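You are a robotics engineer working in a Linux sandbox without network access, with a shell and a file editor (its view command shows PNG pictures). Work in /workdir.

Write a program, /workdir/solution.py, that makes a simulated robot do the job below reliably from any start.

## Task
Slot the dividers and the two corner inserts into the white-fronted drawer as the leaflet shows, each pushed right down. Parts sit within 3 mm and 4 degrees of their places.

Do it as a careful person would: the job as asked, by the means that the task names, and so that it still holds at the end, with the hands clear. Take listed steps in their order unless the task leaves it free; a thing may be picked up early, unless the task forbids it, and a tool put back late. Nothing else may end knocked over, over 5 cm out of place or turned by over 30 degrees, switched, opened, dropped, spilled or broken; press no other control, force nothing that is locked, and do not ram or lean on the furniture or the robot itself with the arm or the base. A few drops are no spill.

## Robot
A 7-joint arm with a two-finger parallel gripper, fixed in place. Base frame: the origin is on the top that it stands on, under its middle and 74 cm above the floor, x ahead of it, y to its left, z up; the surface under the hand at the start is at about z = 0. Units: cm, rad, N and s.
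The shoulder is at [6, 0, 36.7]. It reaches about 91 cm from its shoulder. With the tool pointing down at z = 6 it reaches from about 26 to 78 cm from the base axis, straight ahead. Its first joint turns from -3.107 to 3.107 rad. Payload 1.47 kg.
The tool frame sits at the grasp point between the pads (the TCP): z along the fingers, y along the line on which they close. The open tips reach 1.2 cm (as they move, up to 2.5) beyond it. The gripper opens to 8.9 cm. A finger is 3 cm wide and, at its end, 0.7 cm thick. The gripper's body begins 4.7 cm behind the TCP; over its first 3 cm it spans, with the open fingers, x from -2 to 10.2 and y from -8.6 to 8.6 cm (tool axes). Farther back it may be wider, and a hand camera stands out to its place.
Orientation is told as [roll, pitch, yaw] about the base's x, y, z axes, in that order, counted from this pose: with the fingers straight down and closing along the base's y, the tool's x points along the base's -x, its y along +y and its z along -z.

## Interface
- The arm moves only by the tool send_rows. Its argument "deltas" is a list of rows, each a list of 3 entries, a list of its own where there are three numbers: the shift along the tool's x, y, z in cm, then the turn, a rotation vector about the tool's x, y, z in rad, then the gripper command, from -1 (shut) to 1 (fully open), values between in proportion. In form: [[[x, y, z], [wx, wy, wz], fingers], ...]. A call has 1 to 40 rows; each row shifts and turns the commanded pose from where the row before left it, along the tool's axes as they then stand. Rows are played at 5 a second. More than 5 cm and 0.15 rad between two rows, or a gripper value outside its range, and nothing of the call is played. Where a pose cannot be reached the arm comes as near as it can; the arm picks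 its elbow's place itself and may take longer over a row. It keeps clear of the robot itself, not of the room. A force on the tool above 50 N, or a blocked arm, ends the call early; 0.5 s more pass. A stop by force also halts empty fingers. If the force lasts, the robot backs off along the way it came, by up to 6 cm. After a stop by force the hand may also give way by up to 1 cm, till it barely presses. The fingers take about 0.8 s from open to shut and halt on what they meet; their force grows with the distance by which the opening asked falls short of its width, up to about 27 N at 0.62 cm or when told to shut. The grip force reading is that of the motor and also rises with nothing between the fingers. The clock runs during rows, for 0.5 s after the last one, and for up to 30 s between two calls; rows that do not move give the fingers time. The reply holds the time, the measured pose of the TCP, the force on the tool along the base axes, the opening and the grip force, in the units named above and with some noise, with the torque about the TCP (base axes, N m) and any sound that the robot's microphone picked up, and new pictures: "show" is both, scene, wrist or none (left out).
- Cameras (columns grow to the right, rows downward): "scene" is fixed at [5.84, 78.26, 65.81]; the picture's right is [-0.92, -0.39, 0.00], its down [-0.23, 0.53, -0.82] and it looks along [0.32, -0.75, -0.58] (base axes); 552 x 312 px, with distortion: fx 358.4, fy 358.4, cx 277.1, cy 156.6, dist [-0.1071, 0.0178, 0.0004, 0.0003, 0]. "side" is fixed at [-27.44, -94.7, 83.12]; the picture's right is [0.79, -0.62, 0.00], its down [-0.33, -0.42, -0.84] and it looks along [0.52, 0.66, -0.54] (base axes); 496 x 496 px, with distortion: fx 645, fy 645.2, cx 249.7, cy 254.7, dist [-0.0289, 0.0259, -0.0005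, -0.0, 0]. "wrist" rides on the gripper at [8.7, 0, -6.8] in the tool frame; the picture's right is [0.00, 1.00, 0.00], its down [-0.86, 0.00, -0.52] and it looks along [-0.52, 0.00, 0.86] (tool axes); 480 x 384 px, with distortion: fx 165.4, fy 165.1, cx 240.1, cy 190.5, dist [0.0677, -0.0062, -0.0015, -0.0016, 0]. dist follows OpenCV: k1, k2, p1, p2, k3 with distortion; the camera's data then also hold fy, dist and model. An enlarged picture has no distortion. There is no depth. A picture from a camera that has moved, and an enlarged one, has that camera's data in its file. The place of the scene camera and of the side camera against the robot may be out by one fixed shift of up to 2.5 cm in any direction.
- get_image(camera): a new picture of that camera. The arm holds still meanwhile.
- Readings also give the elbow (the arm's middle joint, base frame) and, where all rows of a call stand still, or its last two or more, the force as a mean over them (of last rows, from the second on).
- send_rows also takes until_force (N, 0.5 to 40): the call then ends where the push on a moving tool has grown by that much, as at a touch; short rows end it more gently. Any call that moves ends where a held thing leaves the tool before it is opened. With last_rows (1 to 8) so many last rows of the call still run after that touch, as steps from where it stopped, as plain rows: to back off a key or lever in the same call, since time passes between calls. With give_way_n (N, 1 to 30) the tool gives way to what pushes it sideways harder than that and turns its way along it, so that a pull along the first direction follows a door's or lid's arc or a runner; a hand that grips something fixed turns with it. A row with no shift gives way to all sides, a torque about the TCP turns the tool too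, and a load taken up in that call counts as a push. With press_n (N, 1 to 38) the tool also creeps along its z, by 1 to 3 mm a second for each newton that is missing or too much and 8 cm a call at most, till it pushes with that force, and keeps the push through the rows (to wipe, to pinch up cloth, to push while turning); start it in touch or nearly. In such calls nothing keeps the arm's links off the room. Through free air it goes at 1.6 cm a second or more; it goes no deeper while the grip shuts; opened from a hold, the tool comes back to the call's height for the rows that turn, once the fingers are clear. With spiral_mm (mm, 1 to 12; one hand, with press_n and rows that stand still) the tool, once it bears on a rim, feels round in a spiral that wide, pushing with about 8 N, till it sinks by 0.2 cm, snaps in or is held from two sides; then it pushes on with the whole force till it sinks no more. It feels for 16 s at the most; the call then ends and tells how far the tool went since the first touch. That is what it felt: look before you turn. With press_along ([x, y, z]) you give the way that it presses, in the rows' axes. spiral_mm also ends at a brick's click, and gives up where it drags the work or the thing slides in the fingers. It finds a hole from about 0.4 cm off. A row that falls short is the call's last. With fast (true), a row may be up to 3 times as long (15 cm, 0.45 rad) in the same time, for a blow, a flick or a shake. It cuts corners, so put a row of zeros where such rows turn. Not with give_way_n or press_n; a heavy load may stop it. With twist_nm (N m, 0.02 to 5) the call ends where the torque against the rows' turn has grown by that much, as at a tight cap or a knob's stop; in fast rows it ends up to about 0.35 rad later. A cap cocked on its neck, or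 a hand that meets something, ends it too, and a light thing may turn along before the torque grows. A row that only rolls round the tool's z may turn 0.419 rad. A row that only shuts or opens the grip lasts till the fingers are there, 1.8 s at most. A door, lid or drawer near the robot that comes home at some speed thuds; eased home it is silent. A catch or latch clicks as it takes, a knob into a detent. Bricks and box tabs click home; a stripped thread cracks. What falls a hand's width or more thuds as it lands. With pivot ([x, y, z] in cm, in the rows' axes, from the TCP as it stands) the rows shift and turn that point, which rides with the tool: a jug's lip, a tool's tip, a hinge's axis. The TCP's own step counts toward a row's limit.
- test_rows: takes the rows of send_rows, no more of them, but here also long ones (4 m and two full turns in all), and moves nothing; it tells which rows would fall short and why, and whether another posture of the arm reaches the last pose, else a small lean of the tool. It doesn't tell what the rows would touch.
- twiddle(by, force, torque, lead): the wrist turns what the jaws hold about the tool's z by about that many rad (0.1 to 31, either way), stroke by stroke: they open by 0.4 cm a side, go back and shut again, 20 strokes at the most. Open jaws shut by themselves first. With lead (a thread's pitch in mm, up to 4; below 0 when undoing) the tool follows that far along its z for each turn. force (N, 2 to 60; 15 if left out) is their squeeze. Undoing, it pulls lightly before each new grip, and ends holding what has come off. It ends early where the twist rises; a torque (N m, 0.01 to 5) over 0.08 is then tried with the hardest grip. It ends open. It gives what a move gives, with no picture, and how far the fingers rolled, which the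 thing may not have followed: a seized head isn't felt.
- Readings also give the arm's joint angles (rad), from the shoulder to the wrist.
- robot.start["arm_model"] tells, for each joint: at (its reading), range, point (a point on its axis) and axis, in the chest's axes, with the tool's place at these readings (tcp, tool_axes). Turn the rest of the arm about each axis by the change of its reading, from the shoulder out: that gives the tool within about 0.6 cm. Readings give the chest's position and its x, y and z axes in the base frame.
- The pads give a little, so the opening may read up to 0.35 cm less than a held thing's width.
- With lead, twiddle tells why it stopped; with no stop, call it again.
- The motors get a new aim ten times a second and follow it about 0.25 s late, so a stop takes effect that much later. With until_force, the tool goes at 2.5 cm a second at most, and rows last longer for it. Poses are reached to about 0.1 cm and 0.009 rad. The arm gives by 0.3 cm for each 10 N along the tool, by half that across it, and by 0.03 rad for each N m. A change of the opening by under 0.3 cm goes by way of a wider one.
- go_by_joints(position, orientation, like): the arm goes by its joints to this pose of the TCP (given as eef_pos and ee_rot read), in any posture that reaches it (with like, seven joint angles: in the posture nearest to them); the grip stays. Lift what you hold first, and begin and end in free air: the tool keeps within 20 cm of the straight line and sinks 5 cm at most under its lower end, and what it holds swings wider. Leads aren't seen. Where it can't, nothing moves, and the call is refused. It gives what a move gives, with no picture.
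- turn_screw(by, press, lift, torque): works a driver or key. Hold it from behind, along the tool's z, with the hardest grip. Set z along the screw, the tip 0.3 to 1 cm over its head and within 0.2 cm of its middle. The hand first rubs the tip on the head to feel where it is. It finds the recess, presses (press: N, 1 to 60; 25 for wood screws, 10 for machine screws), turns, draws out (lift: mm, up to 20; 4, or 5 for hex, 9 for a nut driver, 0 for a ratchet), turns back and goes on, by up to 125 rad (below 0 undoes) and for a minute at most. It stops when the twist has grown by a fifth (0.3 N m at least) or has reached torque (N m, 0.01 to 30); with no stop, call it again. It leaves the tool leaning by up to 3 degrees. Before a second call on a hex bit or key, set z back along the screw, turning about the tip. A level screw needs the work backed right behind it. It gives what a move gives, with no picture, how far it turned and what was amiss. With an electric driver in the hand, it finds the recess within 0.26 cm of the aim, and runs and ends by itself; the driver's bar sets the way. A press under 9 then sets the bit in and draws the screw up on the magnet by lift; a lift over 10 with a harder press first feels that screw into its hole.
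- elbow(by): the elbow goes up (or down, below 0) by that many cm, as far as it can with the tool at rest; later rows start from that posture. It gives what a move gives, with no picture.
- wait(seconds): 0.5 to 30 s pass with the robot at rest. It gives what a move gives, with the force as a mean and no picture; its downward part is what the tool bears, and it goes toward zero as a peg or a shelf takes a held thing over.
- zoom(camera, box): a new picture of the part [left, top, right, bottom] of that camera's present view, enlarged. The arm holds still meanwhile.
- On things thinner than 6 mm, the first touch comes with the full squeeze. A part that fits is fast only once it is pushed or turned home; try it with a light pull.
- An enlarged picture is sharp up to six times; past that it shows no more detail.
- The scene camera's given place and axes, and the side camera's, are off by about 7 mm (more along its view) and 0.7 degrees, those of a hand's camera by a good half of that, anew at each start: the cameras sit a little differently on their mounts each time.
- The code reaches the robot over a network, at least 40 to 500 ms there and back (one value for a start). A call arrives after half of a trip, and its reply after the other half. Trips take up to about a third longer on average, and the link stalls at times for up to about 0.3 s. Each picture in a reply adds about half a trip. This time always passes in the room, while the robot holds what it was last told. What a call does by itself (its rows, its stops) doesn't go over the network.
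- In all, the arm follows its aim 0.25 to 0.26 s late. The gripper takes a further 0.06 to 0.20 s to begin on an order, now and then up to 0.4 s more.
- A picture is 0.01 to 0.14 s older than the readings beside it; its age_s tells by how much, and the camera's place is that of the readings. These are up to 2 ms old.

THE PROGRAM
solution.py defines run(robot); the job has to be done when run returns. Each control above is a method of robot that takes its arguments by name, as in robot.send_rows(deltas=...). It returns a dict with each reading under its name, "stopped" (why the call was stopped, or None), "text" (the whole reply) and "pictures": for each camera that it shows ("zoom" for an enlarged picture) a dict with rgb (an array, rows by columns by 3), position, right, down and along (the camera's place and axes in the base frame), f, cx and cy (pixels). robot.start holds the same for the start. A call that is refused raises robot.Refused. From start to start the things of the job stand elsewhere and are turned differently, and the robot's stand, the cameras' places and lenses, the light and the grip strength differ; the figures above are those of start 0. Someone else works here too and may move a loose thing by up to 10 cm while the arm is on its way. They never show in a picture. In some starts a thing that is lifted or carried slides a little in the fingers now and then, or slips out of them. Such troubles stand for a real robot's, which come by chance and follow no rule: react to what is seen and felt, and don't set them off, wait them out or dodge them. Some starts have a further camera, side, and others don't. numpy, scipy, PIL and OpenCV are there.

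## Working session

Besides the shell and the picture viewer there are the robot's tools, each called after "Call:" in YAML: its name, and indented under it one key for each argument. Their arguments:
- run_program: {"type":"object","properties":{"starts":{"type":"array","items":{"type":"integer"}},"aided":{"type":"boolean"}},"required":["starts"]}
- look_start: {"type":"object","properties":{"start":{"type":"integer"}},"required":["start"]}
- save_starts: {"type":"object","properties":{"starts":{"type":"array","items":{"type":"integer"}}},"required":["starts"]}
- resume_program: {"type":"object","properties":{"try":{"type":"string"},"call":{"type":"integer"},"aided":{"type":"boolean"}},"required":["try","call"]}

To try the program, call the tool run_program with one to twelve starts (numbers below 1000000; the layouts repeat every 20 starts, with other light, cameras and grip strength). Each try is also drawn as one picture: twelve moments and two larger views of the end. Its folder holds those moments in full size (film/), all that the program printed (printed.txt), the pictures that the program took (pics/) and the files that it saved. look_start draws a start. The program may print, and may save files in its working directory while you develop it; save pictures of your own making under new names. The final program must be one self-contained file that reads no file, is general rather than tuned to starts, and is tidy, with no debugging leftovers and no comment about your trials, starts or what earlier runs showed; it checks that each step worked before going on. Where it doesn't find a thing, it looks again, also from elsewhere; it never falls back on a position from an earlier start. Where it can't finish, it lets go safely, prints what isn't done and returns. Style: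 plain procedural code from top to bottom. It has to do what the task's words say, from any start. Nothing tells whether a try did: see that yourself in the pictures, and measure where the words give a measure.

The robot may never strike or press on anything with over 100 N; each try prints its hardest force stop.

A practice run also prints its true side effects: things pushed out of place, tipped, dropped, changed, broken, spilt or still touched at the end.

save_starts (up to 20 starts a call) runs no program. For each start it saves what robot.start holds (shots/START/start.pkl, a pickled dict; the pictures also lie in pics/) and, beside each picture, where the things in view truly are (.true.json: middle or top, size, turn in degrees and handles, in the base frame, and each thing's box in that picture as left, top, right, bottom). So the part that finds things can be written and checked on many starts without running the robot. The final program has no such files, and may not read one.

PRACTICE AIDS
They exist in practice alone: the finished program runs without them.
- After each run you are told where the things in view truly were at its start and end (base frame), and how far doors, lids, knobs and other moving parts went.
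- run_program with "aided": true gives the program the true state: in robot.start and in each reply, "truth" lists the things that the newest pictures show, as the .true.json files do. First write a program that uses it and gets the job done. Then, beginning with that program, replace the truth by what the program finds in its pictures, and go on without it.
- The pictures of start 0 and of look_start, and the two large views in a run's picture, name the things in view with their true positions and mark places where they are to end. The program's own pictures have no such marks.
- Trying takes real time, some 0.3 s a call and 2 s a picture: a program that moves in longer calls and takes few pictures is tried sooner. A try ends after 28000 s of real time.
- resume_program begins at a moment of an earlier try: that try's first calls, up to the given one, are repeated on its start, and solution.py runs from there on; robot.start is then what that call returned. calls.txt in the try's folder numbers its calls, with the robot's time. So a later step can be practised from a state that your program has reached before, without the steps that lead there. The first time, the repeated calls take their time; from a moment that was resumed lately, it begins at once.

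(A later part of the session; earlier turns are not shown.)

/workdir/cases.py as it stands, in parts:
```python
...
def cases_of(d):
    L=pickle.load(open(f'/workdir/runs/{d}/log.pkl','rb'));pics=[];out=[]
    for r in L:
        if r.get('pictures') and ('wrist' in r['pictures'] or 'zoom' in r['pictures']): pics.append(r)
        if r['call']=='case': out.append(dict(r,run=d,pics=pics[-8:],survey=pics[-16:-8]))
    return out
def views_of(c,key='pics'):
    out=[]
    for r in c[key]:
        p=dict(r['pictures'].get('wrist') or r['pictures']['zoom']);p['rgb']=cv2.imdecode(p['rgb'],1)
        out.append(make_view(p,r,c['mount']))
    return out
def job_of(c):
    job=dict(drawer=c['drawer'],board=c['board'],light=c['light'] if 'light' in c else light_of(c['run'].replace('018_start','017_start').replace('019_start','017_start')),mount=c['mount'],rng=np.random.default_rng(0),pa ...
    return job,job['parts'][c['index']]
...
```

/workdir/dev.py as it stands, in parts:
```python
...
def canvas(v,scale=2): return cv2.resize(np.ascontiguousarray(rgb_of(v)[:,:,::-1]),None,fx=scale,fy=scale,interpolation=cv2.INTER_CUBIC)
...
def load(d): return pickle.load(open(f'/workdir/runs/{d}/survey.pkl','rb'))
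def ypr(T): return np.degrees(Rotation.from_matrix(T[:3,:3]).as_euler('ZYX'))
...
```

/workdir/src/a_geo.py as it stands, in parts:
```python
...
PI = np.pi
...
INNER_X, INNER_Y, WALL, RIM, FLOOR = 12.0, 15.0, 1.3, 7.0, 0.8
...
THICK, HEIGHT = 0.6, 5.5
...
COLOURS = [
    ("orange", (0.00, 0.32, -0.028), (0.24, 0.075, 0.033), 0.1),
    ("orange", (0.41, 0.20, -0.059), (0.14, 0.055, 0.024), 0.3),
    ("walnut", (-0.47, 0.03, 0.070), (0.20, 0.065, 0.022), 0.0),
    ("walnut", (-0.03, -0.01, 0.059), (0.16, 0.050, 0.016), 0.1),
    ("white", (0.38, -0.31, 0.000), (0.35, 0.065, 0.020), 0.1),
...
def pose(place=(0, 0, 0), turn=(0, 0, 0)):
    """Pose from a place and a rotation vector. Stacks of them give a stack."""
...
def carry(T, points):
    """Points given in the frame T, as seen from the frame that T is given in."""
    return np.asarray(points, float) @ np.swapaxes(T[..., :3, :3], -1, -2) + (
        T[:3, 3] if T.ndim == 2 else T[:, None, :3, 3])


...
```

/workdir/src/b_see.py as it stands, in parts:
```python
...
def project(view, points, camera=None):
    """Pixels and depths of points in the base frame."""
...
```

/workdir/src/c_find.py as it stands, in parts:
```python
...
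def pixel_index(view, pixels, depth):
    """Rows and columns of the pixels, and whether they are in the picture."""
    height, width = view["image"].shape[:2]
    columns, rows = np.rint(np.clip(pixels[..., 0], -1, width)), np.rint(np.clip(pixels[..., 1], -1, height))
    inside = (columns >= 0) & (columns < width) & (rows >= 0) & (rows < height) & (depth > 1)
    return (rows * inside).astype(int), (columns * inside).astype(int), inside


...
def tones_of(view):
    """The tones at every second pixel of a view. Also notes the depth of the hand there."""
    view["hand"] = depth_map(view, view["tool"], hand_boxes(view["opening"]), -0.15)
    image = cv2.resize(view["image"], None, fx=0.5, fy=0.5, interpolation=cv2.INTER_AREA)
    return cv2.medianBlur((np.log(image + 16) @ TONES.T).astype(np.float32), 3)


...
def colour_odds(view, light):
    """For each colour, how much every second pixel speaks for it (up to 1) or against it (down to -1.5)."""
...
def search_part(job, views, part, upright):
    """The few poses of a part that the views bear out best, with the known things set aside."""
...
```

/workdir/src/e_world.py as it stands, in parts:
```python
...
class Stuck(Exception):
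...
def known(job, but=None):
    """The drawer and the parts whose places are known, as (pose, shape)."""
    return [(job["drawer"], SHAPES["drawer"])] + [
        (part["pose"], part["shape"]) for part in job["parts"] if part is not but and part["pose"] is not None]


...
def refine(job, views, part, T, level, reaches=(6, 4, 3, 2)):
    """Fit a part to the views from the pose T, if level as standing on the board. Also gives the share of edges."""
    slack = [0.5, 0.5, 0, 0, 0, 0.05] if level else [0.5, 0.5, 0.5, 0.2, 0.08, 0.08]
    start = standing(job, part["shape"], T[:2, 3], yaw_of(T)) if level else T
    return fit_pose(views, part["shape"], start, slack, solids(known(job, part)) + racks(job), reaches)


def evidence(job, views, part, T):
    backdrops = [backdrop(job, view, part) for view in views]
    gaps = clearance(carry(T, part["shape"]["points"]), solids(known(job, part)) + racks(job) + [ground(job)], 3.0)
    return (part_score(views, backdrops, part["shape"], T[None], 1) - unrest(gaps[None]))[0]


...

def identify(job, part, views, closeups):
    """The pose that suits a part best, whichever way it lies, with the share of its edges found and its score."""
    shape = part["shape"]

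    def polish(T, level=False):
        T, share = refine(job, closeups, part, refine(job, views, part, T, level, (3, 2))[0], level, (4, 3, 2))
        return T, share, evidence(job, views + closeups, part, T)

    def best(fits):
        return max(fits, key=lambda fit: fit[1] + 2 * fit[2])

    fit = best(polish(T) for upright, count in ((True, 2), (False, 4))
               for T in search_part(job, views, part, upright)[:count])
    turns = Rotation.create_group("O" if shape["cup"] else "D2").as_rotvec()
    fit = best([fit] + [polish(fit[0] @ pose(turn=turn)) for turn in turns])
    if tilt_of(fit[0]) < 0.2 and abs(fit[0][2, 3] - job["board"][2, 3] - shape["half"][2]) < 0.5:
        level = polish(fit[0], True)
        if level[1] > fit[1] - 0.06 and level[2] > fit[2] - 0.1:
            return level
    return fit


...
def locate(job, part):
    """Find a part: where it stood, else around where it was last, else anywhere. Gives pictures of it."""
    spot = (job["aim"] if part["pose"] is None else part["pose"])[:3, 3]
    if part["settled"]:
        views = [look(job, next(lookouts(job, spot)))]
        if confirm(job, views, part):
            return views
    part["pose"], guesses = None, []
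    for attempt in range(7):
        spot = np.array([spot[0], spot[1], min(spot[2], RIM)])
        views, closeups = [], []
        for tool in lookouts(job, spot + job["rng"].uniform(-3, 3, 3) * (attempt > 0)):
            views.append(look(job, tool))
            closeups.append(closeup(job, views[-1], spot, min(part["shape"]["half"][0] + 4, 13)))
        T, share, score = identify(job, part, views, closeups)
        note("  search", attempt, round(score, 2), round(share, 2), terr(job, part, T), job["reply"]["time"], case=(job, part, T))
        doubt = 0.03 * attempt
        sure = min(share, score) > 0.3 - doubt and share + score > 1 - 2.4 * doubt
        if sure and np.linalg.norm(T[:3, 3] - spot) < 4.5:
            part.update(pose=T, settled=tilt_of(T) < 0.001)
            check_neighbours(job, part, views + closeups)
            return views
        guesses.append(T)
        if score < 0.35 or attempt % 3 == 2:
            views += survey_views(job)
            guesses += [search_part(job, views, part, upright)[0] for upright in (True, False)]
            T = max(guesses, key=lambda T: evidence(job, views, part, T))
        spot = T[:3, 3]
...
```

Call:
run_program:
  starts: [147,149,150,152,154]
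  aided: true

```text
start 147: the program ran to its end; ended at 1113 s after 555 calls; force stops 0; side effects: none; picture: runs/040_start147/film.png
truly, at the start (base frame, cm): lengthwise divider middle [33.5, 14.8, 3.7], turned 0.0 degrees; lengthwise divider middle [33.5, 20.0, 3.7], turned 0.0 degrees; lengthwise divider middle [33.5, 25.2, 3.7], turned 0.0 degrees; long cross divider middle [33.5, -30.8, 3.7], turned 0.0 degrees; medium cross divider middle [26.7, -36.0, 3.7], turned 0.0 degrees; medium cross divider middle [26.7, -41.2, 3.7], turned 0.0 degrees; short cross divider middle [44.0, -36.0, 3.7], turned 0.0 degrees; short cross divider middle [44.0, -41.2, 3.7], turned 0.0 degrees; corner insert middle [45.3, 31.2, 4.0], turned 115.0 degrees; corner insert middle [38.5, -48.2, 4.0], turned 0.0 degrees; maple drawer box middle [33.5, -8.0, 5.0], turned -90.0 degrees; drawer job board middle [33.5, -8.0, 1.0], turned -90.0 degrees; drawer leaflet middle [61.8, -8.0, 13.3], turned -90.0 degrees
truly, at the end (base frame, cm): lengthwise divider middle [34.3, -0.7, 4.5], turned 0.0 degrees; lengthwise divider middle [34.2, -8.2, 4.5], turned 0.0 degrees; lengthwise divider middle [34.4, -15.7, 4.5], turned 0.0 degrees; long cross divider middle [33.5, -30.8, 3.7], turned 0.0 degrees; medium cross divider middle [26.7, -36.0, 3.7], turned 0.0 degrees; medium cross divider middle [26.7, -41.2, 3.7], turned 0.0 degrees; short cross divider middle [44.0, -36.0, 3.7], turned 0.0 degrees; short cross divider middle [44.0, -41.2, 3.7], turned 0.0 degrees; corner insert middle [45.3, 31.2, 4.0], turned 115.0 degrees; corner insert middle [38.5, -48.2, 4.0], turned 0.0 degrees; maple drawer box middle [33.5, -8.2, 5.0], turned -90.0 degrees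; drawer job board middle [33.5, -8.0, 1.0], turned -90.0 degrees; drawer leaflet middle [61.8, -8.0, 13.3], turned -90.0 degrees
Stopped: test over. Not fitted: long, medium, medium, short, short, teal, white.

start 149: the program ran to its end; ended at 1292 s after 722 calls; force stops 0; side effects: none; picture: runs/040_start149/film.png
truly, at the start (base frame, cm): lengthwise divider middle [33.5, 24.8, 3.7], turned 0.0 degrees; lengthwise divider middle [33.5, 30.0, 3.7], turned 0.0 degrees; lengthwise divider middle [33.5, 35.2, 3.7], turned 0.0 degrees; long cross divider middle [33.5, -20.8, 3.7], turned 0.0 degrees; medium cross divider middle [26.7, -26.0, 3.7], turned 0.0 degrees; medium cross divider middle [26.7, -31.2, 3.7], turned 0.0 degrees; short cross divider middle [44.0, -26.0, 3.7], turned 0.0 degrees; short cross divider middle [44.0, -31.2, 3.7], turned 0.0 degrees; corner insert middle [45.4, 41.5, 4.0], turned 154.0 degrees; corner insert middle [35.6, -36.9, 4.0], turned -151.0 degrees; drawer leaflet middle [62.1, 2.5, 13.3], turned -90.0 degrees; maple drawer box middle [33.4, 2.0, 5.0], turned -90.0 degrees; drawer job board middle [33.5, 2.0, 1.0], turned -90.0 degrees
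truly, at the end (base frame, cm): lengthwise divider middle [34.2, 24.4, 2.2], turned 1.0 degrees; lengthwise divider middle [34.3, 1.8, 4.5], turned 0.0 degrees; lengthwise divider middle [34.4, -5.7, 4.5], turned 0.0 degrees; long cross divider middle [33.5, -20.8, 3.7], turned 0.0 degrees; medium cross divider middle [26.7, -26.0, 3.7], turned 0.0 degrees; medium cross divider middle [26.7, -31.2, 3.7], turned 0.0 degrees; short cross divider middle [44.0, -26.0, 3.7], turned 0.0 degrees; short cross divider middle [44.0, -31.2, 3.7], turned 0.0 degrees; corner insert middle [45.4, 41.5, 4.0], turned 154.0 degrees; corner insert middle [35.6, -36.9, 4.0], turned -151.0 degrees; maple drawer box middle [33.5, 1.8, 5.0], turned -90.0 degrees; drawer job board middle [33.5, 2.0, 1.0], turned -90.0 degrees; drawer leaflet middle [62.1, 2.5, 13.3], turned -90.0 degrees
Stopped: dev limit. Not fitted: lengthwise, long, medium, medium, short, short, teal, white.

start 150: the program ran to its end; ended at 1079 s after 531 calls; force stops 0; side effects: none; picture: runs/040_start150/film.png
truly, at the start (base frame, cm): lengthwise divider middle [33.5, 4.8, 3.7], turned 0.0 degrees; lengthwise divider middle [33.5, 10.0, 3.7], turned 0.0 degrees; lengthwise divider middle [33.5, 15.2, 3.7], turned 0.0 degrees; long cross divider middle [33.5, -40.8, 3.7], turned 0.0 degrees; medium cross divider middle [26.7, -46.0, 3.7], turned 0.0 degrees; medium cross divider middle [26.7, -51.2, 3.7], turned 0.0 degrees; short cross divider middle [44.0, -46.0, 3.7], turned 0.0 degrees; short cross divider middle [44.0, -51.2, 3.7], turned 0.0 degrees; corner insert middle [35.2, 21.9, 4.0], turned 26.0 degrees; corner insert middle [36.2, -59.2, 4.0], turned -171.0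 degrees; drawer leaflet middle [61.8, -18.0, 13.3], turned -90.0 degrees; maple drawer box middle [33.5, -18.0, 5.0], turned -90.0 degrees; drawer job board middle [33.5, -18.0, 1.0], turned -90.0 degrees
truly, at the end (base frame, cm): lengthwise divider middle [34.2, -10.8, 4.5], turned 180.0 degrees; lengthwise divider middle [34.3, -18.2, 4.5], turned 0.0 degrees; lengthwise divider middle [34.3, -25.7, 4.5], turned 0.0 degrees; long cross divider middle [33.5, -40.8, 3.7], turned 0.0 degrees; medium cross divider middle [26.7, -46.0, 3.7], turned 0.0 degrees; medium cross divider middle [26.7, -51.2, 3.7], turned 0.0 degrees; short cross divider middle [44.0, -46.0, 3.7], turned 0.0 degrees; short cross divider middle [44.0, -51.2, 3.7], turned 0.0 degrees; corner insert middle [35.2, 21.9, 4.0], turned 26.0 degrees; corner insert middle [36.2, -59.2, 4.0], turned -171.0 degrees; maple drawer box middle [33.5, -18.2, 5.0], turned -90.0 degrees; drawer job board middle [33.5, -18.0, 1.0], turned -90.0 degrees; drawer leaflet middle [61.8, -18.0, 13.3], turned -90.0 degrees
Stopped: test over. Not fitted: long, medium, medium, short, short, teal, white.

start 152: the program ran to its end; ended at 1175 s after 648 calls; force stops 0; side effects: none; picture: runs/040_start152/film.png
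truly, at the start (base frame, cm): lengthwise divider middle [33.5, 19.8, 3.7], turned 0.0 degrees; lengthwise divider middle [33.5, 25.0, 3.7], turned 0.0 degrees; lengthwise divider middle [33.5, 30.2, 3.7], turned 0.0 degrees; long cross divider middle [33.5, -25.8, 3.7], turned 0.0 degrees; medium cross divider middle [26.7, -31.0, 3.7], turned 0.0 degrees; medium cross divider middle [26.7, -36.2, 3.7], turned 0.0 degrees; short cross divider middle [44.0, -31.0, 3.7], turned 0.0 degrees; short cross divider middle [44.0, -36.2, 3.7], turned 0.0 degrees; corner insert middle [36.2, 38.6, 4.0], turned -167.0 degrees; corner insert middle [36.9, -41.5, 4.0], turned 161.0 degrees; maple drawer box middle [33.5, -3.0, 5.0], turned -90.0 degrees; drawer job board middle [33.5, -3.0, 1.0], turned -90.0 degrees; drawer leaflet middle [62.4, -4.3, 13.3], turned -89.0 degrees
truly, at the end (base frame, cm): lengthwise divider middle [34.4, 4.3, 4.5], turned -180.0 degrees; lengthwise divider middle [34.3, -3.2, 4.5], turned 0.0 degrees; lengthwise divider middle [34.4, -10.7, 4.5], turned 0.0 degrees; long cross divider middle [33.5, -25.8, 3.7], turned 0.0 degrees; medium cross divider middle [26.7, -31.0, 3.7], turned 0.0 degrees; medium cross divider middle [26.7, -36.2, 3.7], turned 0.0 degrees; short cross divider middle [44.0, -31.0, 3.7], turned 0.0 degrees; short cross divider middle [44.0, -36.2, 3.7], turned 0.0 degrees; corner insert middle [36.2, 38.6, 4.0], turned -167.0 degrees; corner insert middle [36.9, -41.5, 4.0], turned 161.0 degrees; maple drawer box middle [33.5, -3.2, 5.0], turned -90.0 degrees; drawer job board middle [33.5, -3.0, 1.0], turned -90.0 degrees; drawer leaflet middle [62.4, -4.3, 13.3], turned -89.0 degrees
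Stopped: test over. Not fitted: long, medium, medium, short, short, teal, white.

start 154: the program ran to its end; ended at 1860 s after 968 calls; force stops 0; side effects: none; picture: runs/040_start154/film.png
truly, at the start (base frame, cm): lengthwise divider middle [33.5, 14.8, 3.7], turned 0.0 degrees; lengthwise divider middle [33.5, 20.0, 3.7], turned 0.0 degrees; lengthwise divider middle [33.5, 25.2, 3.7], turned 0.0 degrees; long cross divider middle [33.5, -30.8, 3.7], turned 0.0 degrees; medium cross divider middle [26.7, -36.0, 3.7], turned 0.0 degrees; medium cross divider middle [26.7, -41.2, 3.7], turned 0.0 degrees; short cross divider middle [44.0, -36.0, 3.7], turned 0.0 degrees; short cross divider middle [44.0, -41.2, 3.7], turned 0.0 degrees; corner insert middle [41.7, 30.9, 4.0], turned 85.0 degrees; corner insert middle [40.8, -50.0, 4.0], turned 12.0 degrees; maple drawer box middle [33.5, -8.0, 5.0], turned -90.0 degrees; drawer job board middle [33.5, -8.0, 1.0], turned -90.0 degrees; drawer leaflet middle [61.8, -8.0, 13.3], turned -90.0 degrees
truly, at the end (base frame, cm): lengthwise divider middle [37.6, 7.5, 8.2], turned 0.0 degrees; lengthwise divider middle [34.3, -8.2, 4.5], turned 0.0 degrees; lengthwise divider middle [34.4, -15.7, 4.5], turned 0.0 degrees; long cross divider middle [33.5, -30.8, 3.7], turned 0.0 degrees; medium cross divider middle [26.7, -36.0, 3.7], turned 0.0 degrees; medium cross divider middle [26.7, -41.2, 3.7], turned 0.0 degrees; short cross divider middle [44.0, -36.0, 3.7], turned 0.0 degrees; short cross divider middle [44.0, -41.2, 3.7], turned 0.0 degrees; corner insert middle [41.7, 30.9, 4.0], turned 85.0 degrees; corner insert middle [40.8, -50.0, 4.0], turned 12.0 degrees; maple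 drawer box middle [33.5, -8.2, 5.0], turned -90.0 degrees; drawer job board middle [33.5, -8.0, 1.0], turned -90.0 degrees; drawer leaflet middle [61.8, -8.0, 13.3], turned -90.0 degrees
Stopped: the lengthwise part can't be found. Not fitted: lengthwise, long, medium, medium, short, short, teal, white.
```

```bash
cd /workdir && cp old/final034.py solution.py; for s in 147 149 150 152 154; do echo "== $s"; sed -n '/^LAID/,$p' runs/040_start$s/log.txt | grep "search\|SHOVE\|FORCE\|shoved\|REGRASP\|NO PLAN\|!\|EMPTY\|BLOCKED\|LOST\|SHORT\|set down" | grep -v "refused\|! elbow" | sed 's/err \[[^]]*\]//; s/  */ /g' | cut -c1-130 | tail -n +3; done
```

```text
== 147
 search 0 1.08 0.69 at [34.2 11. 2.2] ypr [-180 0 -70] true yaw 0 tilt 70 388.0
 SHOVE drag [33.62 10.29 5.4 ] 0.0 [6. 0.01 0. ]
 shoved [6.03 0.04 0.06] [-2.0, 2.9, 3.5]
 search 0 1.0 0.6 at [34.2 11. 2.2] ypr [180 0 -70] true yaw 0 tilt 70 467.7
 search 1 1.04 0.78 at [34.2 11. 2.1] ypr [-180 0 -71] true yaw 0 tilt 70 508.9
 SHOVE drag [34.51 10.07 5.63] 0.0 [5. 0. 0.]
 shoved [ 5.01 0.06 -0.74] [-0.7, -0.1, 0.3]
 search 0 0.95 0.71 at [34.2 10.9 1.8] ypr [180 0 -82] true yaw 0 tilt 80 589.4
 search 1 1.01 0.67 at [34.2 10.9 1.8] ypr [-180 0 -86] true yaw 0 tilt 80 630.8
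 SHOVE push [20.5 11.53 3.82] 22.0 [5.7 0.01 0. ]
 shoved [5.3 0.01 0. ] [0.2, -0.1, 0.2]
 search 0 1.01 0.71 at [38.5 10.9 1.4] ypr [180 -1 -92] true yaw 0 tilt 90 714.1
 SHOVE drag [38.1 11.18 4.25] 0.0 [-3. -0. 0.]
 shoved [-2.98 -0.03 -0. ] [2.1, -0.1, 3.1]
 search 0 1.01 0.67 at [38.6 10.9 1.5] ypr [180 0 -93] true yaw 0 tilt 90 787.1
 SHOVE drag [39.38 12.18 4.34] 0.0 [-2. -0. 0.]
 shoved [-1.97 0. 0.01] [1.9, 0.7, 1.8]
 search 0 1.03 0.75 at [38.5 10.9 1.5] ypr [ 0 1 92] true yaw 0 tilt 90 870.2
 REGRASP
 set down 0.12 5.5
 search 0 1.15 0.8 at [37.8 7.5 8.3] ypr [180 0 90] true yaw 180 tilt 90 956.7
 REGRASP
 set down 0.08 0.61
 search 0 0.99 0.73 at [33.5 14.9 3.7] ypr [-180 0 0] true yaw 0 tilt 0 1052.2
== 149
 search 0 0.93 0.69 at [34.6 20.9 2.2] ypr [-180 0 -70] true yaw 0 tilt 70 317.2
 SHOVE drag [32.92 20.32 5.73] 0.0 [4. 0. 0.]
 shoved [ 4.02 -0.02 -1.47] [-1.0, 0.0, -0.2]
 search 0 1.04 0.69 at [34.7 20.9 1.5] ypr [ 0 0 92] true yaw 0 tilt 89 383.5
 SHOVE push [20.35 21.71 3.36] 0.0 [4.7 0. 0. ]
 shoved [0. 0. 0.] [-0.3, -0.9, 0.7]
 search 0 1.03 0.67 at [34.7 20.9 1.5] ypr [180 -1 -92] true yaw 0 tilt 90 453.1
 SHOVE push [20.34 21.74 3.5 ] 0.0 [5.7 0. 0. ]
 shoved [0. 0. 0.] [0.6, 0.5, 1.2]
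 search 0 1.04 0.68 at [34.7 20.9 1.5] ypr [180 0 -94] true yaw 0 tilt 90 521.7
 SHOVE drag [34.37 21.42 4.35] 0.0 [4. 0. 0.]
 shoved [ 4.13 0. -0.01] [0.1, -0.1, 0.8]
 search 0 1.02 0.66 at [34.7 20.9 1.5] ypr [180 0 -93] true yaw 0 tilt 90 577.8
 SHOVE push [19.61 22.31 3.53] 39.0 [4.7 0. 0. ]
 shoved [4.3 0. 0. ] [-0.1, 0.4, 0.3]
 search 0 1.07 0.64 at [38.2 20.8 1.5] ypr [180 -1 -91] true yaw 0 tilt 90 646.5
 SHOVE push [23.92 21.64 3.53] 4.0 [2.7 0. 0. ]
 shoved [2.3 0. 0. ] [0.4, -0.1, 0.3]
 search 0 1.08 0.66 at [39.6 20.9 1.5] ypr [ 0 1 91] true yaw 0 tilt 90 706.2
 REGRASP
 set down 0.03 5.5
 search 0 1.1 0.75 at [37.5 17.5 8.3] ypr [ 0 0 -90] true yaw -180 tilt 90 786.4
 REGRASP
 set down 0.5 0.62
 search 0 0.89 0.64 at [33.4 35.2 3.7] ypr [0 0 0] true yaw 0 tilt 0 867.3
 ! send_rows 895.6 [34.37, 9.47, 15.64] F [0.2, 0.1, -0.1] op 0.0 stopped in row 17: the held thing left the tool; the commanded p
 LOST 0.0 [34.37, 9.47, 15.64] 895.6
 search 0 0.69 0.82 at [34.1 19.2 3.8] ypr [-180 0 -18] true yaw 0 tilt 18 923.2
 search 1 0.72 0.63 at [33.7 19.2 3.7] ypr [ 0 0 -163] true yaw 0 tilt 18 963.0
 SHOVE drag [34.52 19.81 8.88] 0.0 [-0. 4. 0.]
 shoved [-0.04 4.07 -0.49] [-0.3, -0.5, 0.1]
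 search 0 1.11 0.84 at [34.1 22.5 2. ] ypr [ 0 0 -74] true yaw 0 tilt 74 1035.8
 SHOVE drag [35.84 24.5 5.46] 0.0 [0. 3. 0.]
 shoved [ 0.04 3.02 -0.95] [0.7, 0.3, -0.7]
 search 0 1.04 0.59 at [34.1 22.4 1.7] ypr [180 0 81] true yaw 0 tilt 75 1102.1
 SHOVE push [19.79 21.8 3.41] 0.0 [ 4.7 -0. 0. ]
 shoved [0. 0. 0.] [-1.1, -0.4, 0.0]
 ! send_rows 1165.7 [27.89, 22.97, 20.51] F [-0.2, -0.3, -0.5] op 8.9 ["row 11 (row 11: the arm would meet the robot's body; short
 search 0 1.13 0.77 at [34.1 22.3 2. ] ypr [ 0 0 -75] true yaw 0 tilt 75 1174.5
 SHOVE drag [33.64 24.6 5.43] 0.0 [-0. 3. 0.]
 shoved [ 0.03 3.01 -1.05] [-0.5, -0.2, 0.4]
 search 0 1.15 0.73 at [34.1 22.3 2. ] ypr [-179 0 75] true yaw 1 tilt 76 1245.9
 SHOVE drag [31.62 24.32 5.43] 0.0 [0. 3. 0.]
 shoved [ 0.05 3.06 -0.1 ] [-0.4, 1.2, 1.2]
== 150
 search 0 0.88 0.72 at [34.7 1. 2.1] ypr [ 0 0 71] true yaw 0 tilt 71 384.9
 SHOVE drag [35.28 0.22 5.36] 0.0 [ 6. -0. 0.]
 shoved [ 6.08 0.09 -0.1 ] [-2.3, 2.6, 3.9]
 search 0 0.83 0.66 at [34.7 1. 2.1] ypr [180 0 -71] true yaw 0 tilt 71 469.7
 search 1 0.79 0.7 at [34.6 1. 2.1] ypr [180 0 -75] true yaw 0 tilt 71 521.1
 SHOVE drag [34.84 0.13 5.44] 0.0 [4. 0. 0.]
 shoved [ 4.1 -0.05 -0.58] [0.0, -0.4, 0.2]
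 search 0 0.86 0.65 at [34.8 0.9 1.6] ypr [ 0 0 91] true yaw 0 tilt 86 601.9
 SHOVE push [21.26 1.79 3.44] 26.0 [4.7 0. 0. ]
 shoved [4.3 0. 0. ] [-0.2, 0.0, -0.2]
 search 0 0.88 0.68 at [38. 0.9 1.3] ypr [180 0 -90] true yaw 0 tilt 90 685.3
 SHOVE drag [38.08 1.55 4.02] 0.0 [2. 0. 0.]
 shoved [ 2.07 -0.08 -0.03] [0.5, -0.4, 0.1]
 search 0 0.87 0.64 at [38. 0.9 1.5] ypr [180 -1 -91] true yaw 0 tilt 90 763.8
 SHOVE push [24.27 0.71 3.62] 19.0 [2.7 0. 0. ]
 shoved [2.3 0. 0. ] [-0.3, -0.7, -0.5]
 search 0 0.9 0.68 at [39.3 0.9 1.5] ypr [180 -1 -91] true yaw 0 tilt 90 837.1
 REGRASP
 set down 0.09 5.5
 search 0 0.82 0.69 at [37.5 -2.5 8.3] ypr [-180 0 -90] true yaw 0 tilt 90 921.7
 REGRASP
 set down -0.18 0.6
 search 0 0.85 0.74 at [33.6 4.9 3.7] ypr [0 0 0] true yaw -180 tilt 0 1018.1
== 152
 search 0 0.88 0.73 at [34.4 16. 2.2] ypr [-180 0 -70] true yaw 0 tilt 70 319.9
 SHOVE drag [32.77 15.23 5.44] 0.0 [ 6. -0. 0.]
 shoved [ 6.09 0.08 -0.03] [-1.8, 2.4, 2.9]
 search 0 0.93 0.67 at [34.4 16. 2.2] ypr [180 0 -71] true yaw 0 tilt 70 386.1
 search 1 0.94 0.77 at [34.4 15.9 2.2] ypr [-180 0 -69] true yaw 0 tilt 70 422.5
 SHOVE drag [34.12 15.64 5.34] 0.0 [ 5. -0. 0.]
 shoved [ 4.95 -0.01 -0.03] [-1.9, 3.0, 1.3]
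 search 0 0.9 0.64 at [34.3 15.9 2.2] ypr [ 0 0 72] true yaw 0 tilt 70 492.7
 search 1 0.88 0.72 at [34.4 15.9 2.2] ypr [ 0 0 70] true yaw 0 tilt 70 529.0
 SHOVE drag [34.16 15.39 5.59] 0.0 [ 4. -0.01 0. ]
 shoved [ 4.07 -0.01 -0.43] [-0.4, 0.0, 4.6]
 search 0 0.91 0.77 at [34.4 15.9 1.8] ypr [180 0 -75] true yaw 0 tilt 78 593.8
 SHOVE drag [31.85 15.26 5.07] 0.0 [ 3. -0. 0.]
 shoved [ 3.03 0.03 -0.92] [-1.4, -0.8, 2.5]
 search 0 0.96 0.58 at [34.4 15.9 1.5] ypr [ 0 0 93] true yaw 0 tilt 90 665.6
 SHOVE push [20.36 16.42 3.66] 10.0 [5.7 0. 0. ]
 shoved [0. 0. 0.] [-0.4, 0.3, 0.2]
 search 0 0.92 0.63 at [34.4 15.8 1.5] ypr [180 0 -94] true yaw 0 tilt 90 741.7
 SHOVE push [20.36 16.45 3.69] 10.0 [ 4.7 -0. 0. ]
 shoved [ 4.3 -0. 0. ] [0.3, 0.6, -0.1]
 search 0 1.02 0.7 at [37.9 15.9 1.3] ypr [-180 0 -90] true yaw 0 tilt 90 820.8
 SHOVE drag [38.26 16.79 4.07] 0.0 [ 2. -0. 0.]
 shoved [ 2.07 -0.09 -0.02] [-0.1, 0.4, 0.6]
 search 0 0.99 0.63 at [37.9 15.8 1.5] ypr [ 0 0 92] true yaw 0 tilt 90 884.8
 SHOVE push [23.09 16.6 3.71] 19.0 [2.7 0. 0. ]
 shoved [2.3 0. 0. ] [0.4, -0.2, -0.1]
 search 0 1.03 0.66 at [39.7 15.9 1.4] ypr [ 0 0 90] true yaw 0 tilt 90 957.3
 REGRASP
 set down 0.1 5.49
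 search 0 0.99 0.72 at [37.5 12.5 8.3] ypr [ 0 0 90] true yaw 0 tilt 90 1032.6
 REGRASP
 set down -0.14 0.6
 search 0 0.91 0.68 at [33.6 19.8 3.9] ypr [180 0 0] true yaw 180 tilt 0 1116.8
== 154
 search 0 0.61 0.59 at [34. 10.9 2.8] ypr [ 0 0 69] true yaw 0 tilt 58 413.9
 SHOVE drag [33.19 10.81 5.8 ] 0.0 [ 5. -0. 0.]
 shoved [ 4.92 -0.02 0.02] [0.5, 1.0, 0.1]
 search 0 0.77 0.63 at [34. 10.9 2.4] ypr [-180 0 -76] true yaw 0 tilt 69 499.4
 search 1 0.73 0.76 at [34. 11. 2.2] ypr [ 0 0 69] true yaw 0 tilt 69 543.9
 SHOVE drag [34.15 10.54 5.36] 0.0 [5. 0. 0.]
 shoved [4.98 0.1 0.04] [-1.4, 2.3, 2.3]
 search 0 0.79 0.72 at [34. 11. 2.2] ypr [180 0 -71] true yaw 0 tilt 70 617.0
 search 1 0.82 0.78 at [34. 11. 2.2] ypr [-180 0 -69] true yaw 0 tilt 70 662.0
 SHOVE drag [34.77 10.12 5.73] 0.0 [ 6. -0.01 0. ]
 shoved [ 6.03 0. -1.17] [0.3, 0.3, -0.1]
 search 0 0.8 0.73 at [34. 10.9 1.7] ypr [ 0 0 90] true yaw 0 tilt 86 743.8
 search 1 0.75 0.66 at [34. 10.9 1.7] ypr [ 0 0 90] true yaw 0 tilt 86 786.4
 SHOVE drag [35.18 12.15 4.42] 0.0 [5. 0. 0.]
 shoved [ 5.06 -0.02 -0.37] [0.3, -2.8, 3.2]
 search 0 0.82 0.72 at [34. 10.9 1.5] ypr [-180 0 -94] true yaw 0 tilt 90 873.0
 search 1 0.81 0.67 at [34. 10.9 1.5] ypr [ 0 0 94] true yaw 0 tilt 90 917.6
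 SHOVE push [20.21 11.79 3.75] 17.0 [6.7 0. 0. ]
 shoved [6.3 0. 0. ] [-0.1, 0.0, -0.6]
 search 0 0.61 0.74 at [39.5 10.9 1.3] ypr [ 0 0 90] true yaw 0 tilt 90 1003.1
 REGRASP
 set down -0.0 5.48
 search 0 0.34 0.82 at [34.3 -8.2 4.5] ypr [180 0 0] true yaw 0 tilt 0 1089.3
 search 1 0.12 0.0 at [43.8 6.6 12.7] ypr [-100 -65 -86] true yaw 0 tilt 90 1198.3
 search 2 0.0 0.0 at [41.1 31.8 15.2] ypr [-81 77 -87] true yaw 0 tilt 90 1309.6
 search 3 0.0 0.0 at [ 43. -45.7 14.3] ypr [153 -83 -41] true yaw 0 tilt 0 1423.2
 search 4 0.29 0.72 at [37.6 7.5 8.4] ypr [ 0 0 92] true yaw 0 tilt 90 1537.6
 search 5 0.0 0.0 at [ 49.7 -49.5 3.7] ypr [0 0 0] true yaw 0 tilt 0 1653.0
 search 6 0.0 0.0 at [ 47.1 -54.3 3.7] ypr [-98 0 0] true yaw 0 tilt 0 1764.9
```

```bash
cd /workdir && cat > t63.py <<'E'
from cases import *
C=cases_of('040_start154')
k=[i for i,c in enumerate(C) if abs(c['time']-1089.3)<1][0]
pickle.dump(C[k:],open('/tmp/c154.pkl','wb'))
c=C[k];job,part=job_of(c);V=views_of(c);views,close=V[0::2],V[1::2]
T0=job['drawer']@pose([3.2,INNER_Y+0.7,RIM+THICK/2])@pose(turn=PI/2*X)
for turn in (0*Z,PI*X):
    T=T0@pose(turn=turn)
    T,share=refine(job,close,part,refine(job,views,part,T,False,(3,2))[0],False,(4,3,2))
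    print(T[:3,3],share,evidence(job,V,part,T),[round(evidence(job,[v],part,T),2) for v in V])
    for v in V:
        uv,_=project(v,carry(T,part['shape']['body']));r,cc,ins=pixel_index(v,uv,_)
        t=(tones_of(v)-job['light'])[r[ins]//2,cc[ins]//2]
        print('   ',np.median(t,0),np.median(v['image'][r[ins],cc[ins]],0),np.median(colour_odds(v,job['light'])['orange'][r[ins]//2,cc[ins]//2]))
print(job['light'])
cv2.imwrite('v/c154.png',np.vstack([np.hstack([cv2.resize(canvas(v,1),(400,320)) for v in vs]) for vs in (views,close)]))
E
python3 t63.py
```

```text
[37.639  7.444  8.314] 0.7824427480916031 0.11472478146396314 [np.float64(0.16), np.float64(-0.01), np.float64(-0.01), np.float64(0.02), np.float64(-0.05), np.float64(-0.03), np.float64(0.11), np.float64(0.01)]
    [ 0.425  0.143 -0.108] [220.  171.  113.5] -0.2427334395498748
    [ 0.329  0.154 -0.116] [200. 153. 100.] -0.7880842163230948
    [ 0.408  0.082 -0.103] [211. 167. 115.] -0.6092271682033261
    [ 0.477  0.071 -0.113] [225.  181.5 125. ] -0.5733221089992331
    [ 0.53   0.049 -0.089] [231. 190. 137.] -0.47408258558536237
    [ 0.536  0.053 -0.095] [233. 192. 137.] -0.45189280121927977
    [ 0.481  0.139 -0.123] [231.5 182.  121.5] -0.308182384901105
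    [ 0.427  0.137 -0.124] [219.  172.  115.5] -0.538967964724789
[37.655  7.444  8.306] 0.5961783439490446 -0.06269815098974582 [np.float64(0.07), np.float64(-0.09), np.float64(-0.08), np.float64(-0.05), np.float64(-0.12), np.float64(-0.11), np.float64(0.03), np.float64(-0.07)]
    [ 0.428  0.139 -0.108] [220. 171. 115.] -0.27364691413351844
    [ 0.33   0.15  -0.115] [199.  153.5 102. ] -0.7755068437423727
    [ 0.406  0.077 -0.1  ] [208.  165.5 115. ] -0.6737006656812992
    [ 0.472  0.071 -0.113] [223.5 180.5 124.5] -0.5898856126332468
    [ 0.531  0.051 -0.088] [231.  190.5 138. ] -0.4555073760496642
    [ 0.534  0.056 -0.094] [232.5 191.  137.5] -0.4244860888588115
    [ 0.477  0.137 -0.124] [231. 181. 122.] -0.3116214101647131
    [ 0.427  0.135 -0.126] [219. 172. 115.] -0.5363857552562201
[ 4.762  0.438 -0.009]
```

View /workdir/v/c154.png

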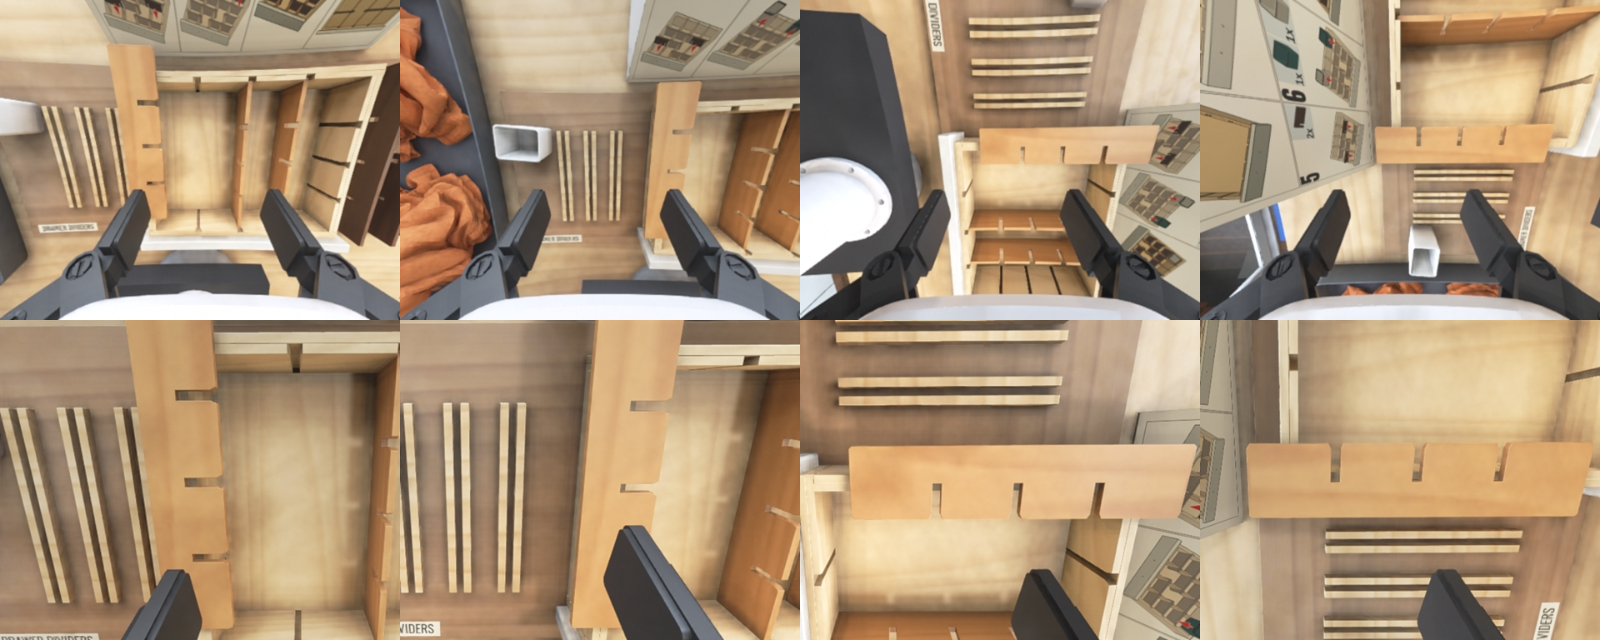

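```bash
cd /workdir && cat > t64.py <<'E'
import pickle
for run in ('040_start149','040_start152'):
    L=pickle.load(open(f'runs/{run}/log.pkl','rb'))
    for i,r in enumerate(L):
        if r['call']=='note' and 'shoved [0. 0. 0.]' in r['text']:
            j=max(k for k in range(i) if L[k]['call']=='note' and 'SHOVE' in L[k]['text'])
            print(L[j]['text']);q=L[i-1];print('    ',q.get('eef_pos'),q.get('force'),(q.get('stopped') or '')[:110])
E
python3 t64.py; grep -ln "identify" t*.py; ls -la cases0*.pkl; for f in $(grep -ln "identify" t*.py | tail -3); do echo "# $f"; cat $f; done
```

```text
  SHOVE push [20.35 21.71  3.36] 0.0 [4.7 0.  0. ]
     [20.37, 21.69, 3.35] [-0.3, -0.9, 0.7] stopped in row 16: the force on the tool changed by as much as was asked; the commanded pose now lies on the r
  SHOVE push [20.34 21.74  3.5 ] 0.0 [5.7 0.  0. ]
     [20.3, 21.67, 4.45] [0.6, 0.5, 1.2] stopped in row 14: the force on the tool changed by as much as was asked; the commanded pose now lies on the r
  SHOVE push [19.79 21.8   3.41] 0.0 [ 4.7 -0.   0. ]
     [19.77, 21.8, 4.46] [-1.1, -0.4, 0.0] stopped in row 13: the force on the tool changed by as much as was asked; the commanded pose now lies on the r
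  SHOVE push [20.36 16.42  3.66] 10.0 [5.7 0.  0. ]
     [20.46, 16.52, 4.21] [-0.4, 0.3, 0.2] stopped in row 15: the force on the tool changed by as much as was asked; the commanded pose now lies on the r
t37.py
t41.py
t45.py
t46.py
t59.py
-rw-r--r-- 1 agent agent     9686 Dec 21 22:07 cases017_true.pkl
-rw-r--r-- 1 agent agent 38388701 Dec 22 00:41 cases018.pkl
-rw-r--r-- 1 agent agent     1772 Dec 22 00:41 cases018_true.pkl
# t45.py
# identify on saved cases: t45.py k/n [pattern]
from cases import *
k,n=map(int,sys.argv[1].split('/'))
for f in sorted(glob.glob('cs/*%s*.pkl'%(sys.argv[2] if len(sys.argv)>2 else '')))[k::n]:
    c=pickle.load(open(f,'rb'));job,part=job_of(c);V=views_of(c);t0=time.time();t=c['true']
    T,share,score=identify(job,part,V[::2],V[1::2])
    d=np.linalg.norm(T[:3,3]-t['centre']);a=abs(np.degrees(tilt_of(T))-t['tilt'])
    print('ok ' if d<0.45 and a<8 else 'BAD',f[3:-4],part['kind'],'share %.2f score %.2f d %.1f a %d'%(share,score,d,a),'t %.0f'%(time.time()-t0),flush=True)
# t46.py
from cases import *
rows=[]
for f in sys.argv[1:]:
    c=pickle.load(open(f'cs/{f}.pkl','rb'));job,part=job_of(c);V=views_of(c);t=c['true']
    T,share,score=identify(job,part,V[::2],V[1::2]);print(f,terr(job,part,T),t['centre'],t['yaw'],t['tilt'],round(share,2),round(score,2),flush=True)
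    ims=[]
    for v in V[1::2]:
        im=canvas(v,1);P=carry(T,part['shape']['points']);dots(im,project(v,P)[0],1,(0,255,0),9);dots(im,project(v,np.array([t['centre']]))[0],1,(0,0,255),50);ims.append(cv2.resize(im,(450,360)))
    rows.append(np.hstack(ims))
cv2.imwrite('v/%s.png'%os.environ.get('O','a'),np.vstack(rows))
# t59.py
from t47 import *
import json
s=pickle.load(open('shots/0/start.pkl','rb'));v0=make_view(s['pictures']['wrist'],s,np.eye(4));C=inv(v0['given'])@v0['tool']
d='runs/034_start133/pics/'
F=sorted([f for f in os.listdir(d) if f.endswith(('wrist.json','zoom.json'))],key=lambda f:int(f.split('_')[0]))[1:]
def view(f,M=np.eye(4)):
    p=json.load(open(d+f));p['rgb']=cv2.imread(d+f[:-4]+'png')[:,:,::-1]
    v=make_view(p,s,M);v['tool']=v['given']@C;return v
V=[view(f) for f in F[:9]];D,M=calib(V)
job=dict(reply=s,aim=tool_of(s),arm=arm_model(s),board=D,drawer=D,rng=np.random.default_rng(0),shunned=[],light=board_tones(V,D),parts=[])
homes=[(33.5,14.8),(33.5,20),(33.5,25.2),(33.5,-30.8),(26.7,-36),(26.7,-41.2),(44,-36),(44,-41.2),(45.8,32.2),(38.7,-49.2)]
for (kind,*seat),h in zip(LEAFLET,homes):
    T=standing(job,SHAPES[kind],h,0);job['parts'].append(dict(kind=kind,shape=SHAPES[kind],pose=T,home=T,seat=None,settled=True,fitted=False,misses=[]))
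for k,j in((2,0),(1,1),(0,2)):
    p=job['parts'][k];p['seat']=LEAFLET[j][1:];p['pose']=seats_of(job,p)[0];p['fitted']=k>0
part=job['parts'][0]
Zi=[k for k,f in enumerate(F) if 'zoom' in f];out=[]
for g in range(3,15):
    ks=Zi[4*g:4*g+4];part['pose']=None
    T,sh,sc=identify(job,part,[view(F[k-1],M) for k in ks],[view(F[k],M) for k in ks])
    print(g,T[:3,3].round(2),ypr(T).round(1),round(sh,2),round(sc,2),flush=True);out.append(T)
job['reply']={k:v for k,v in s.items() if k!='pictures'}
pickle.dump((job,out),open('c133.pkl','wb'))
```

```bash
cd /workdir && python3 - <<'P'
s=open('src/e_world.py').read()
def rep(old,new):
    global s
    assert s.count(old)==1,old
    s=s.replace(old,new)
rep('def identify(job, part, views, closeups):','def identify(job, part, views, closeups, expected):')
rep('''    fit = best(polish(T) for upright, count in ((True, 2), (False, 4))
               for T in search_part(job, views, part, upright)[:count])
''','''    starts = [*search_part(job, views, part, True)[:2], *search_part(job, views, part, False)[:4], expected]
    fit = best(polish(T) for T in starts if T is not None)
''')
rep('''    part["pose"], guesses = None, []
''','''    expected, part["pose"], guesses = part["pose"], None, []
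''')
rep('identify(job, part, views, closeups)\n','identify(job, part, views, closeups, expected)\n')
rep('''        sure = min(share, score) > 0.3 - doubt and share + score > 1 - 2.4 * doubt
''','''        sure = min(share, score) > 0.3 - doubt and share + score > 1 - 2.4 * doubt
        sure |= share > 0.7 - doubt and score > 0 and expected is not None and np.abs(T - expected)[:3, 3].max() < 1
''')
rep('''def evidence(job, views, part, T):
''','''def evidence(job, views, part, T):
    """How well the views bear out a pose of a part. They don't where another part is known to be."""
    if any(np.linalg.norm((T - other)[:3, 3]) < 0.5 for other, _ in known(job, part)):
        return -1.0
''')
open('src/e_world.py','w').write(s)
P
sed -i 's/identify(job,part,V\[::2\],V\[1::2\])/identify(job,part,V[::2],V[1::2],None)/' t45.py
cat > t65.py <<'E'
from cases import *
C=pickle.load(open('/tmp/c154.pkl','rb'))
for extra in ([],[("orange",(0.46,0.115,-0.108),(0.12,0.04,0.022),0.4)]):
  COLOURS+=extra
  for k in (0,4):
    c=C[k];job,part=job_of(c);V=views_of(c)
    T0=job['drawer']@pose([3.2,INNER_Y+0.7,RIM+THICK/2])@pose(turn=PI/2*X)
    for e in (T0,None):
        T,sh,sc=identify(job,part,V[::2],V[1::2],e);print(len(extra),k,e is not None,T[:3,3],ypr(T).round(),round(sh,2),round(sc,2),flush=True)
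E
time python3 t65.py; ls cs | wc -l; grep -l "find_standing\|standing_fits" t*.py; head -3 o1.txt
```

```text
0 0 True [37.639  7.444  8.314] [ 0.  0. 90.] 0.78 0.11
0 0 False [33.878 -8.187  4.558] [-180.    0.   -0.] 0.72 0.12
0 4 True [37.629  7.45   8.366] [ 0.  0. 92.] 0.72 0.29
0 4 False [ 28.443 -15.707   4.594] [-0.  0.  0.] 0.77 0.11
1 0 True [37.639  7.444  8.314] [ 0.  0. 90.] 0.78 0.78
1 0 False [37.639  7.444  8.314] [ 0.  0. 90.] 0.78 0.78
1 4 True [37.629  7.45   8.366] [-180.   -0.  -92.] 0.72 0.7
1 4 False [37.629  7.45   8.366] [-180.   -0.  -92.] 0.72 0.7
74
t49.py
== s41 lengthwise clear -0.1 [] 6.3
Traceback (most recent call last):
  File "/workdir/t26.py", line 27, in <module>
real	0m44.831s
user	0m45.980s
sys	0m0.514s
```

```bash
cd /workdir && python3 - <<'P'
s=open('src/a_geo.py').read()
old='''    ("orange", (0.41, 0.20, -0.059), (0.14, 0.055, 0.024), 0.3),
'''
assert old in s
open('src/a_geo.py','w').write(s.replace(old,old+'''    ("orange", (0.46, 0.115, -0.108), (0.12, 0.040, 0.022), 0.4),
'''))
P
cat t49.py; export OMP_NUM_THREADS=1 OPENBLAS_NUM_THREADS=1; (timeout 400 python3 t45.py 0/2 > o1.txt 2>&1 &  timeout 400 python3 t45.py 1/2 > o2.txt 2>&1; wait); cat o1.txt o2.txt | grep -c "^ok"; cat o1.txt o2.txt | grep -v "^ok"; cat o1.txt o2.txt | grep lengthwise
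```

```text
from dev import *
for d in sys.argv[1:]:
    L,V,D,_=load_cal(d);del L
    parts=[dict(kind=k,shape=SHAPES[k],pose=None,home=None,seat=None) for k,*_ in LEAFLET]
    job=dict(parts=parts,drawer=D,board=D,rng=np.random.default_rng(0),light=light_of(d))
    t0=time.time();tot,f=find_standing(job,V,parts[3:8],2);print(d,round(tot,2),[None if T is None else (T[:2,3]-[0,D[1,3]]).round(1).tolist() for T in f],round(time.time()-t0),flush=True)
65
BAD 017_start21_07 medium share 0.73 score 0.61 d 7.8 a 2 t 5
BAD 017_start24_00 lengthwise share 0.52 score 0.80 d 0.6 a 178 t 7
BAD 017_start24_20 white share 0.00 score 0.29 d 27.5 a 8 t 6
BAD 017_start24_08 short share 0.42 score 0.70 d 0.4 a 14 t 5
BAD 017_start27_11 lengthwise share 0.73 score 0.99 d 2.7 a 126 t 7
BAD 017_start27_23 medium share 0.50 score 0.33 d 7.8 a 33 t 7
BAD 017_start27_32 white share 0.43 score 0.93 d 0.2 a 14 t 8
BAD 017_start32_13 long share 0.53 score 0.50 d 0.5 a 3 t 7
BAD 017_start32_22 long share 0.48 score 0.47 d 0.6 a 6 t 7
ok  017_start21_00 lengthwise share 0.61 score 0.97 d 0.1 a 0 t 7
BAD 017_start24_00 lengthwise share 0.52 score 0.80 d 0.6 a 178 t 7
ok  017_start27_05 lengthwise share 0.78 score 0.95 d 0.1 a 0 t 6
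ok  017_start27_07 lengthwise share 0.51 score 0.84 d 0.3 a 0 t 7
ok  017_start32_00 lengthwise share 0.74 score 1.07 d 0.1 a 0 t 7
ok  017_start32_02 lengthwise share 0.67 score 0.86 d 0.1 a 0 t 7
ok  017_start32_04 lengthwise share 0.82 score 1.12 d 0.1 a 0 t 7
ok  017_start32_08 lengthwise share 0.80 score 1.08 d 0.1 a 0 t 7
ok  018_start24_01 lengthwise share 0.79 score 0.90 d 0.1 a 0 t 7
ok  018_start24_25 lengthwise share 0.46 score 0.69 d 0.3 a 5 t 8
ok  018_start24_49 lengthwise share 0.84 score 0.99 d 0.1 a 0 t 7
ok  019_start24_01 lengthwise share 0.86 score 1.21 d 0.1 a 0 t 7
ok  019_start24_03 lengthwise share 0.71 score 1.13 d 0.2 a 0 t 7
ok  022_start39_02 lengthwise share 0.75 score 0.96 d 0.1 a 1 t 6
ok  022_start39_04 lengthwise share 0.78 score 1.12 d 0.2 a 0 t 7
ok  022_start41_00 lengthwise share 0.70 score 1.00 d 0.1 a 0 t 7
ok  017_start27_00 lengthwise share 0.77 score 0.62 d 0.1 a 0 t 7
ok  017_start27_06 lengthwise share 0.79 score 0.89 d 0.0 a 0 t 7
BAD 017_start27_11 lengthwise share 0.73 score 0.99 d 2.7 a 126 t 7
ok  017_start32_01 lengthwise share 0.81 score 0.97 d 0.1 a 0 t 7
ok  017_start32_03 lengthwise share 0.81 score 0.94 d 0.0 a 0 t 6
ok  017_start32_06 lengthwise share 0.79 score 1.32 d 0.1 a 0 t 7
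ok  018_start24_00 lengthwise share 0.69 score 0.91 d 0.0 a 0 t 8
ok  018_start24_06 lengthwise share 0.72 score 0.72 d 0.1 a 0 t 7
ok  018_start24_29 lengthwise share 0.73 score 0.83 d 0.1 a 0 t 7
ok  019_start24_00 lengthwise share 0.75 score 0.92 d 0.0 a 0 t 7
ok  019_start24_02 lengthwise share 0.84 score 1.05 d 0.1 a 1 t 7
ok  022_start39_00 lengthwise share 0.86 score 1.03 d 0.1 a 0 t 7
ok  022_start39_03 lengthwise share 0.78 score 1.08 d 0.1 a 0 t 7
ok  022_start39_05 lengthwise share 0.69 score 1.01 d 0.1 a 0 t 7
```

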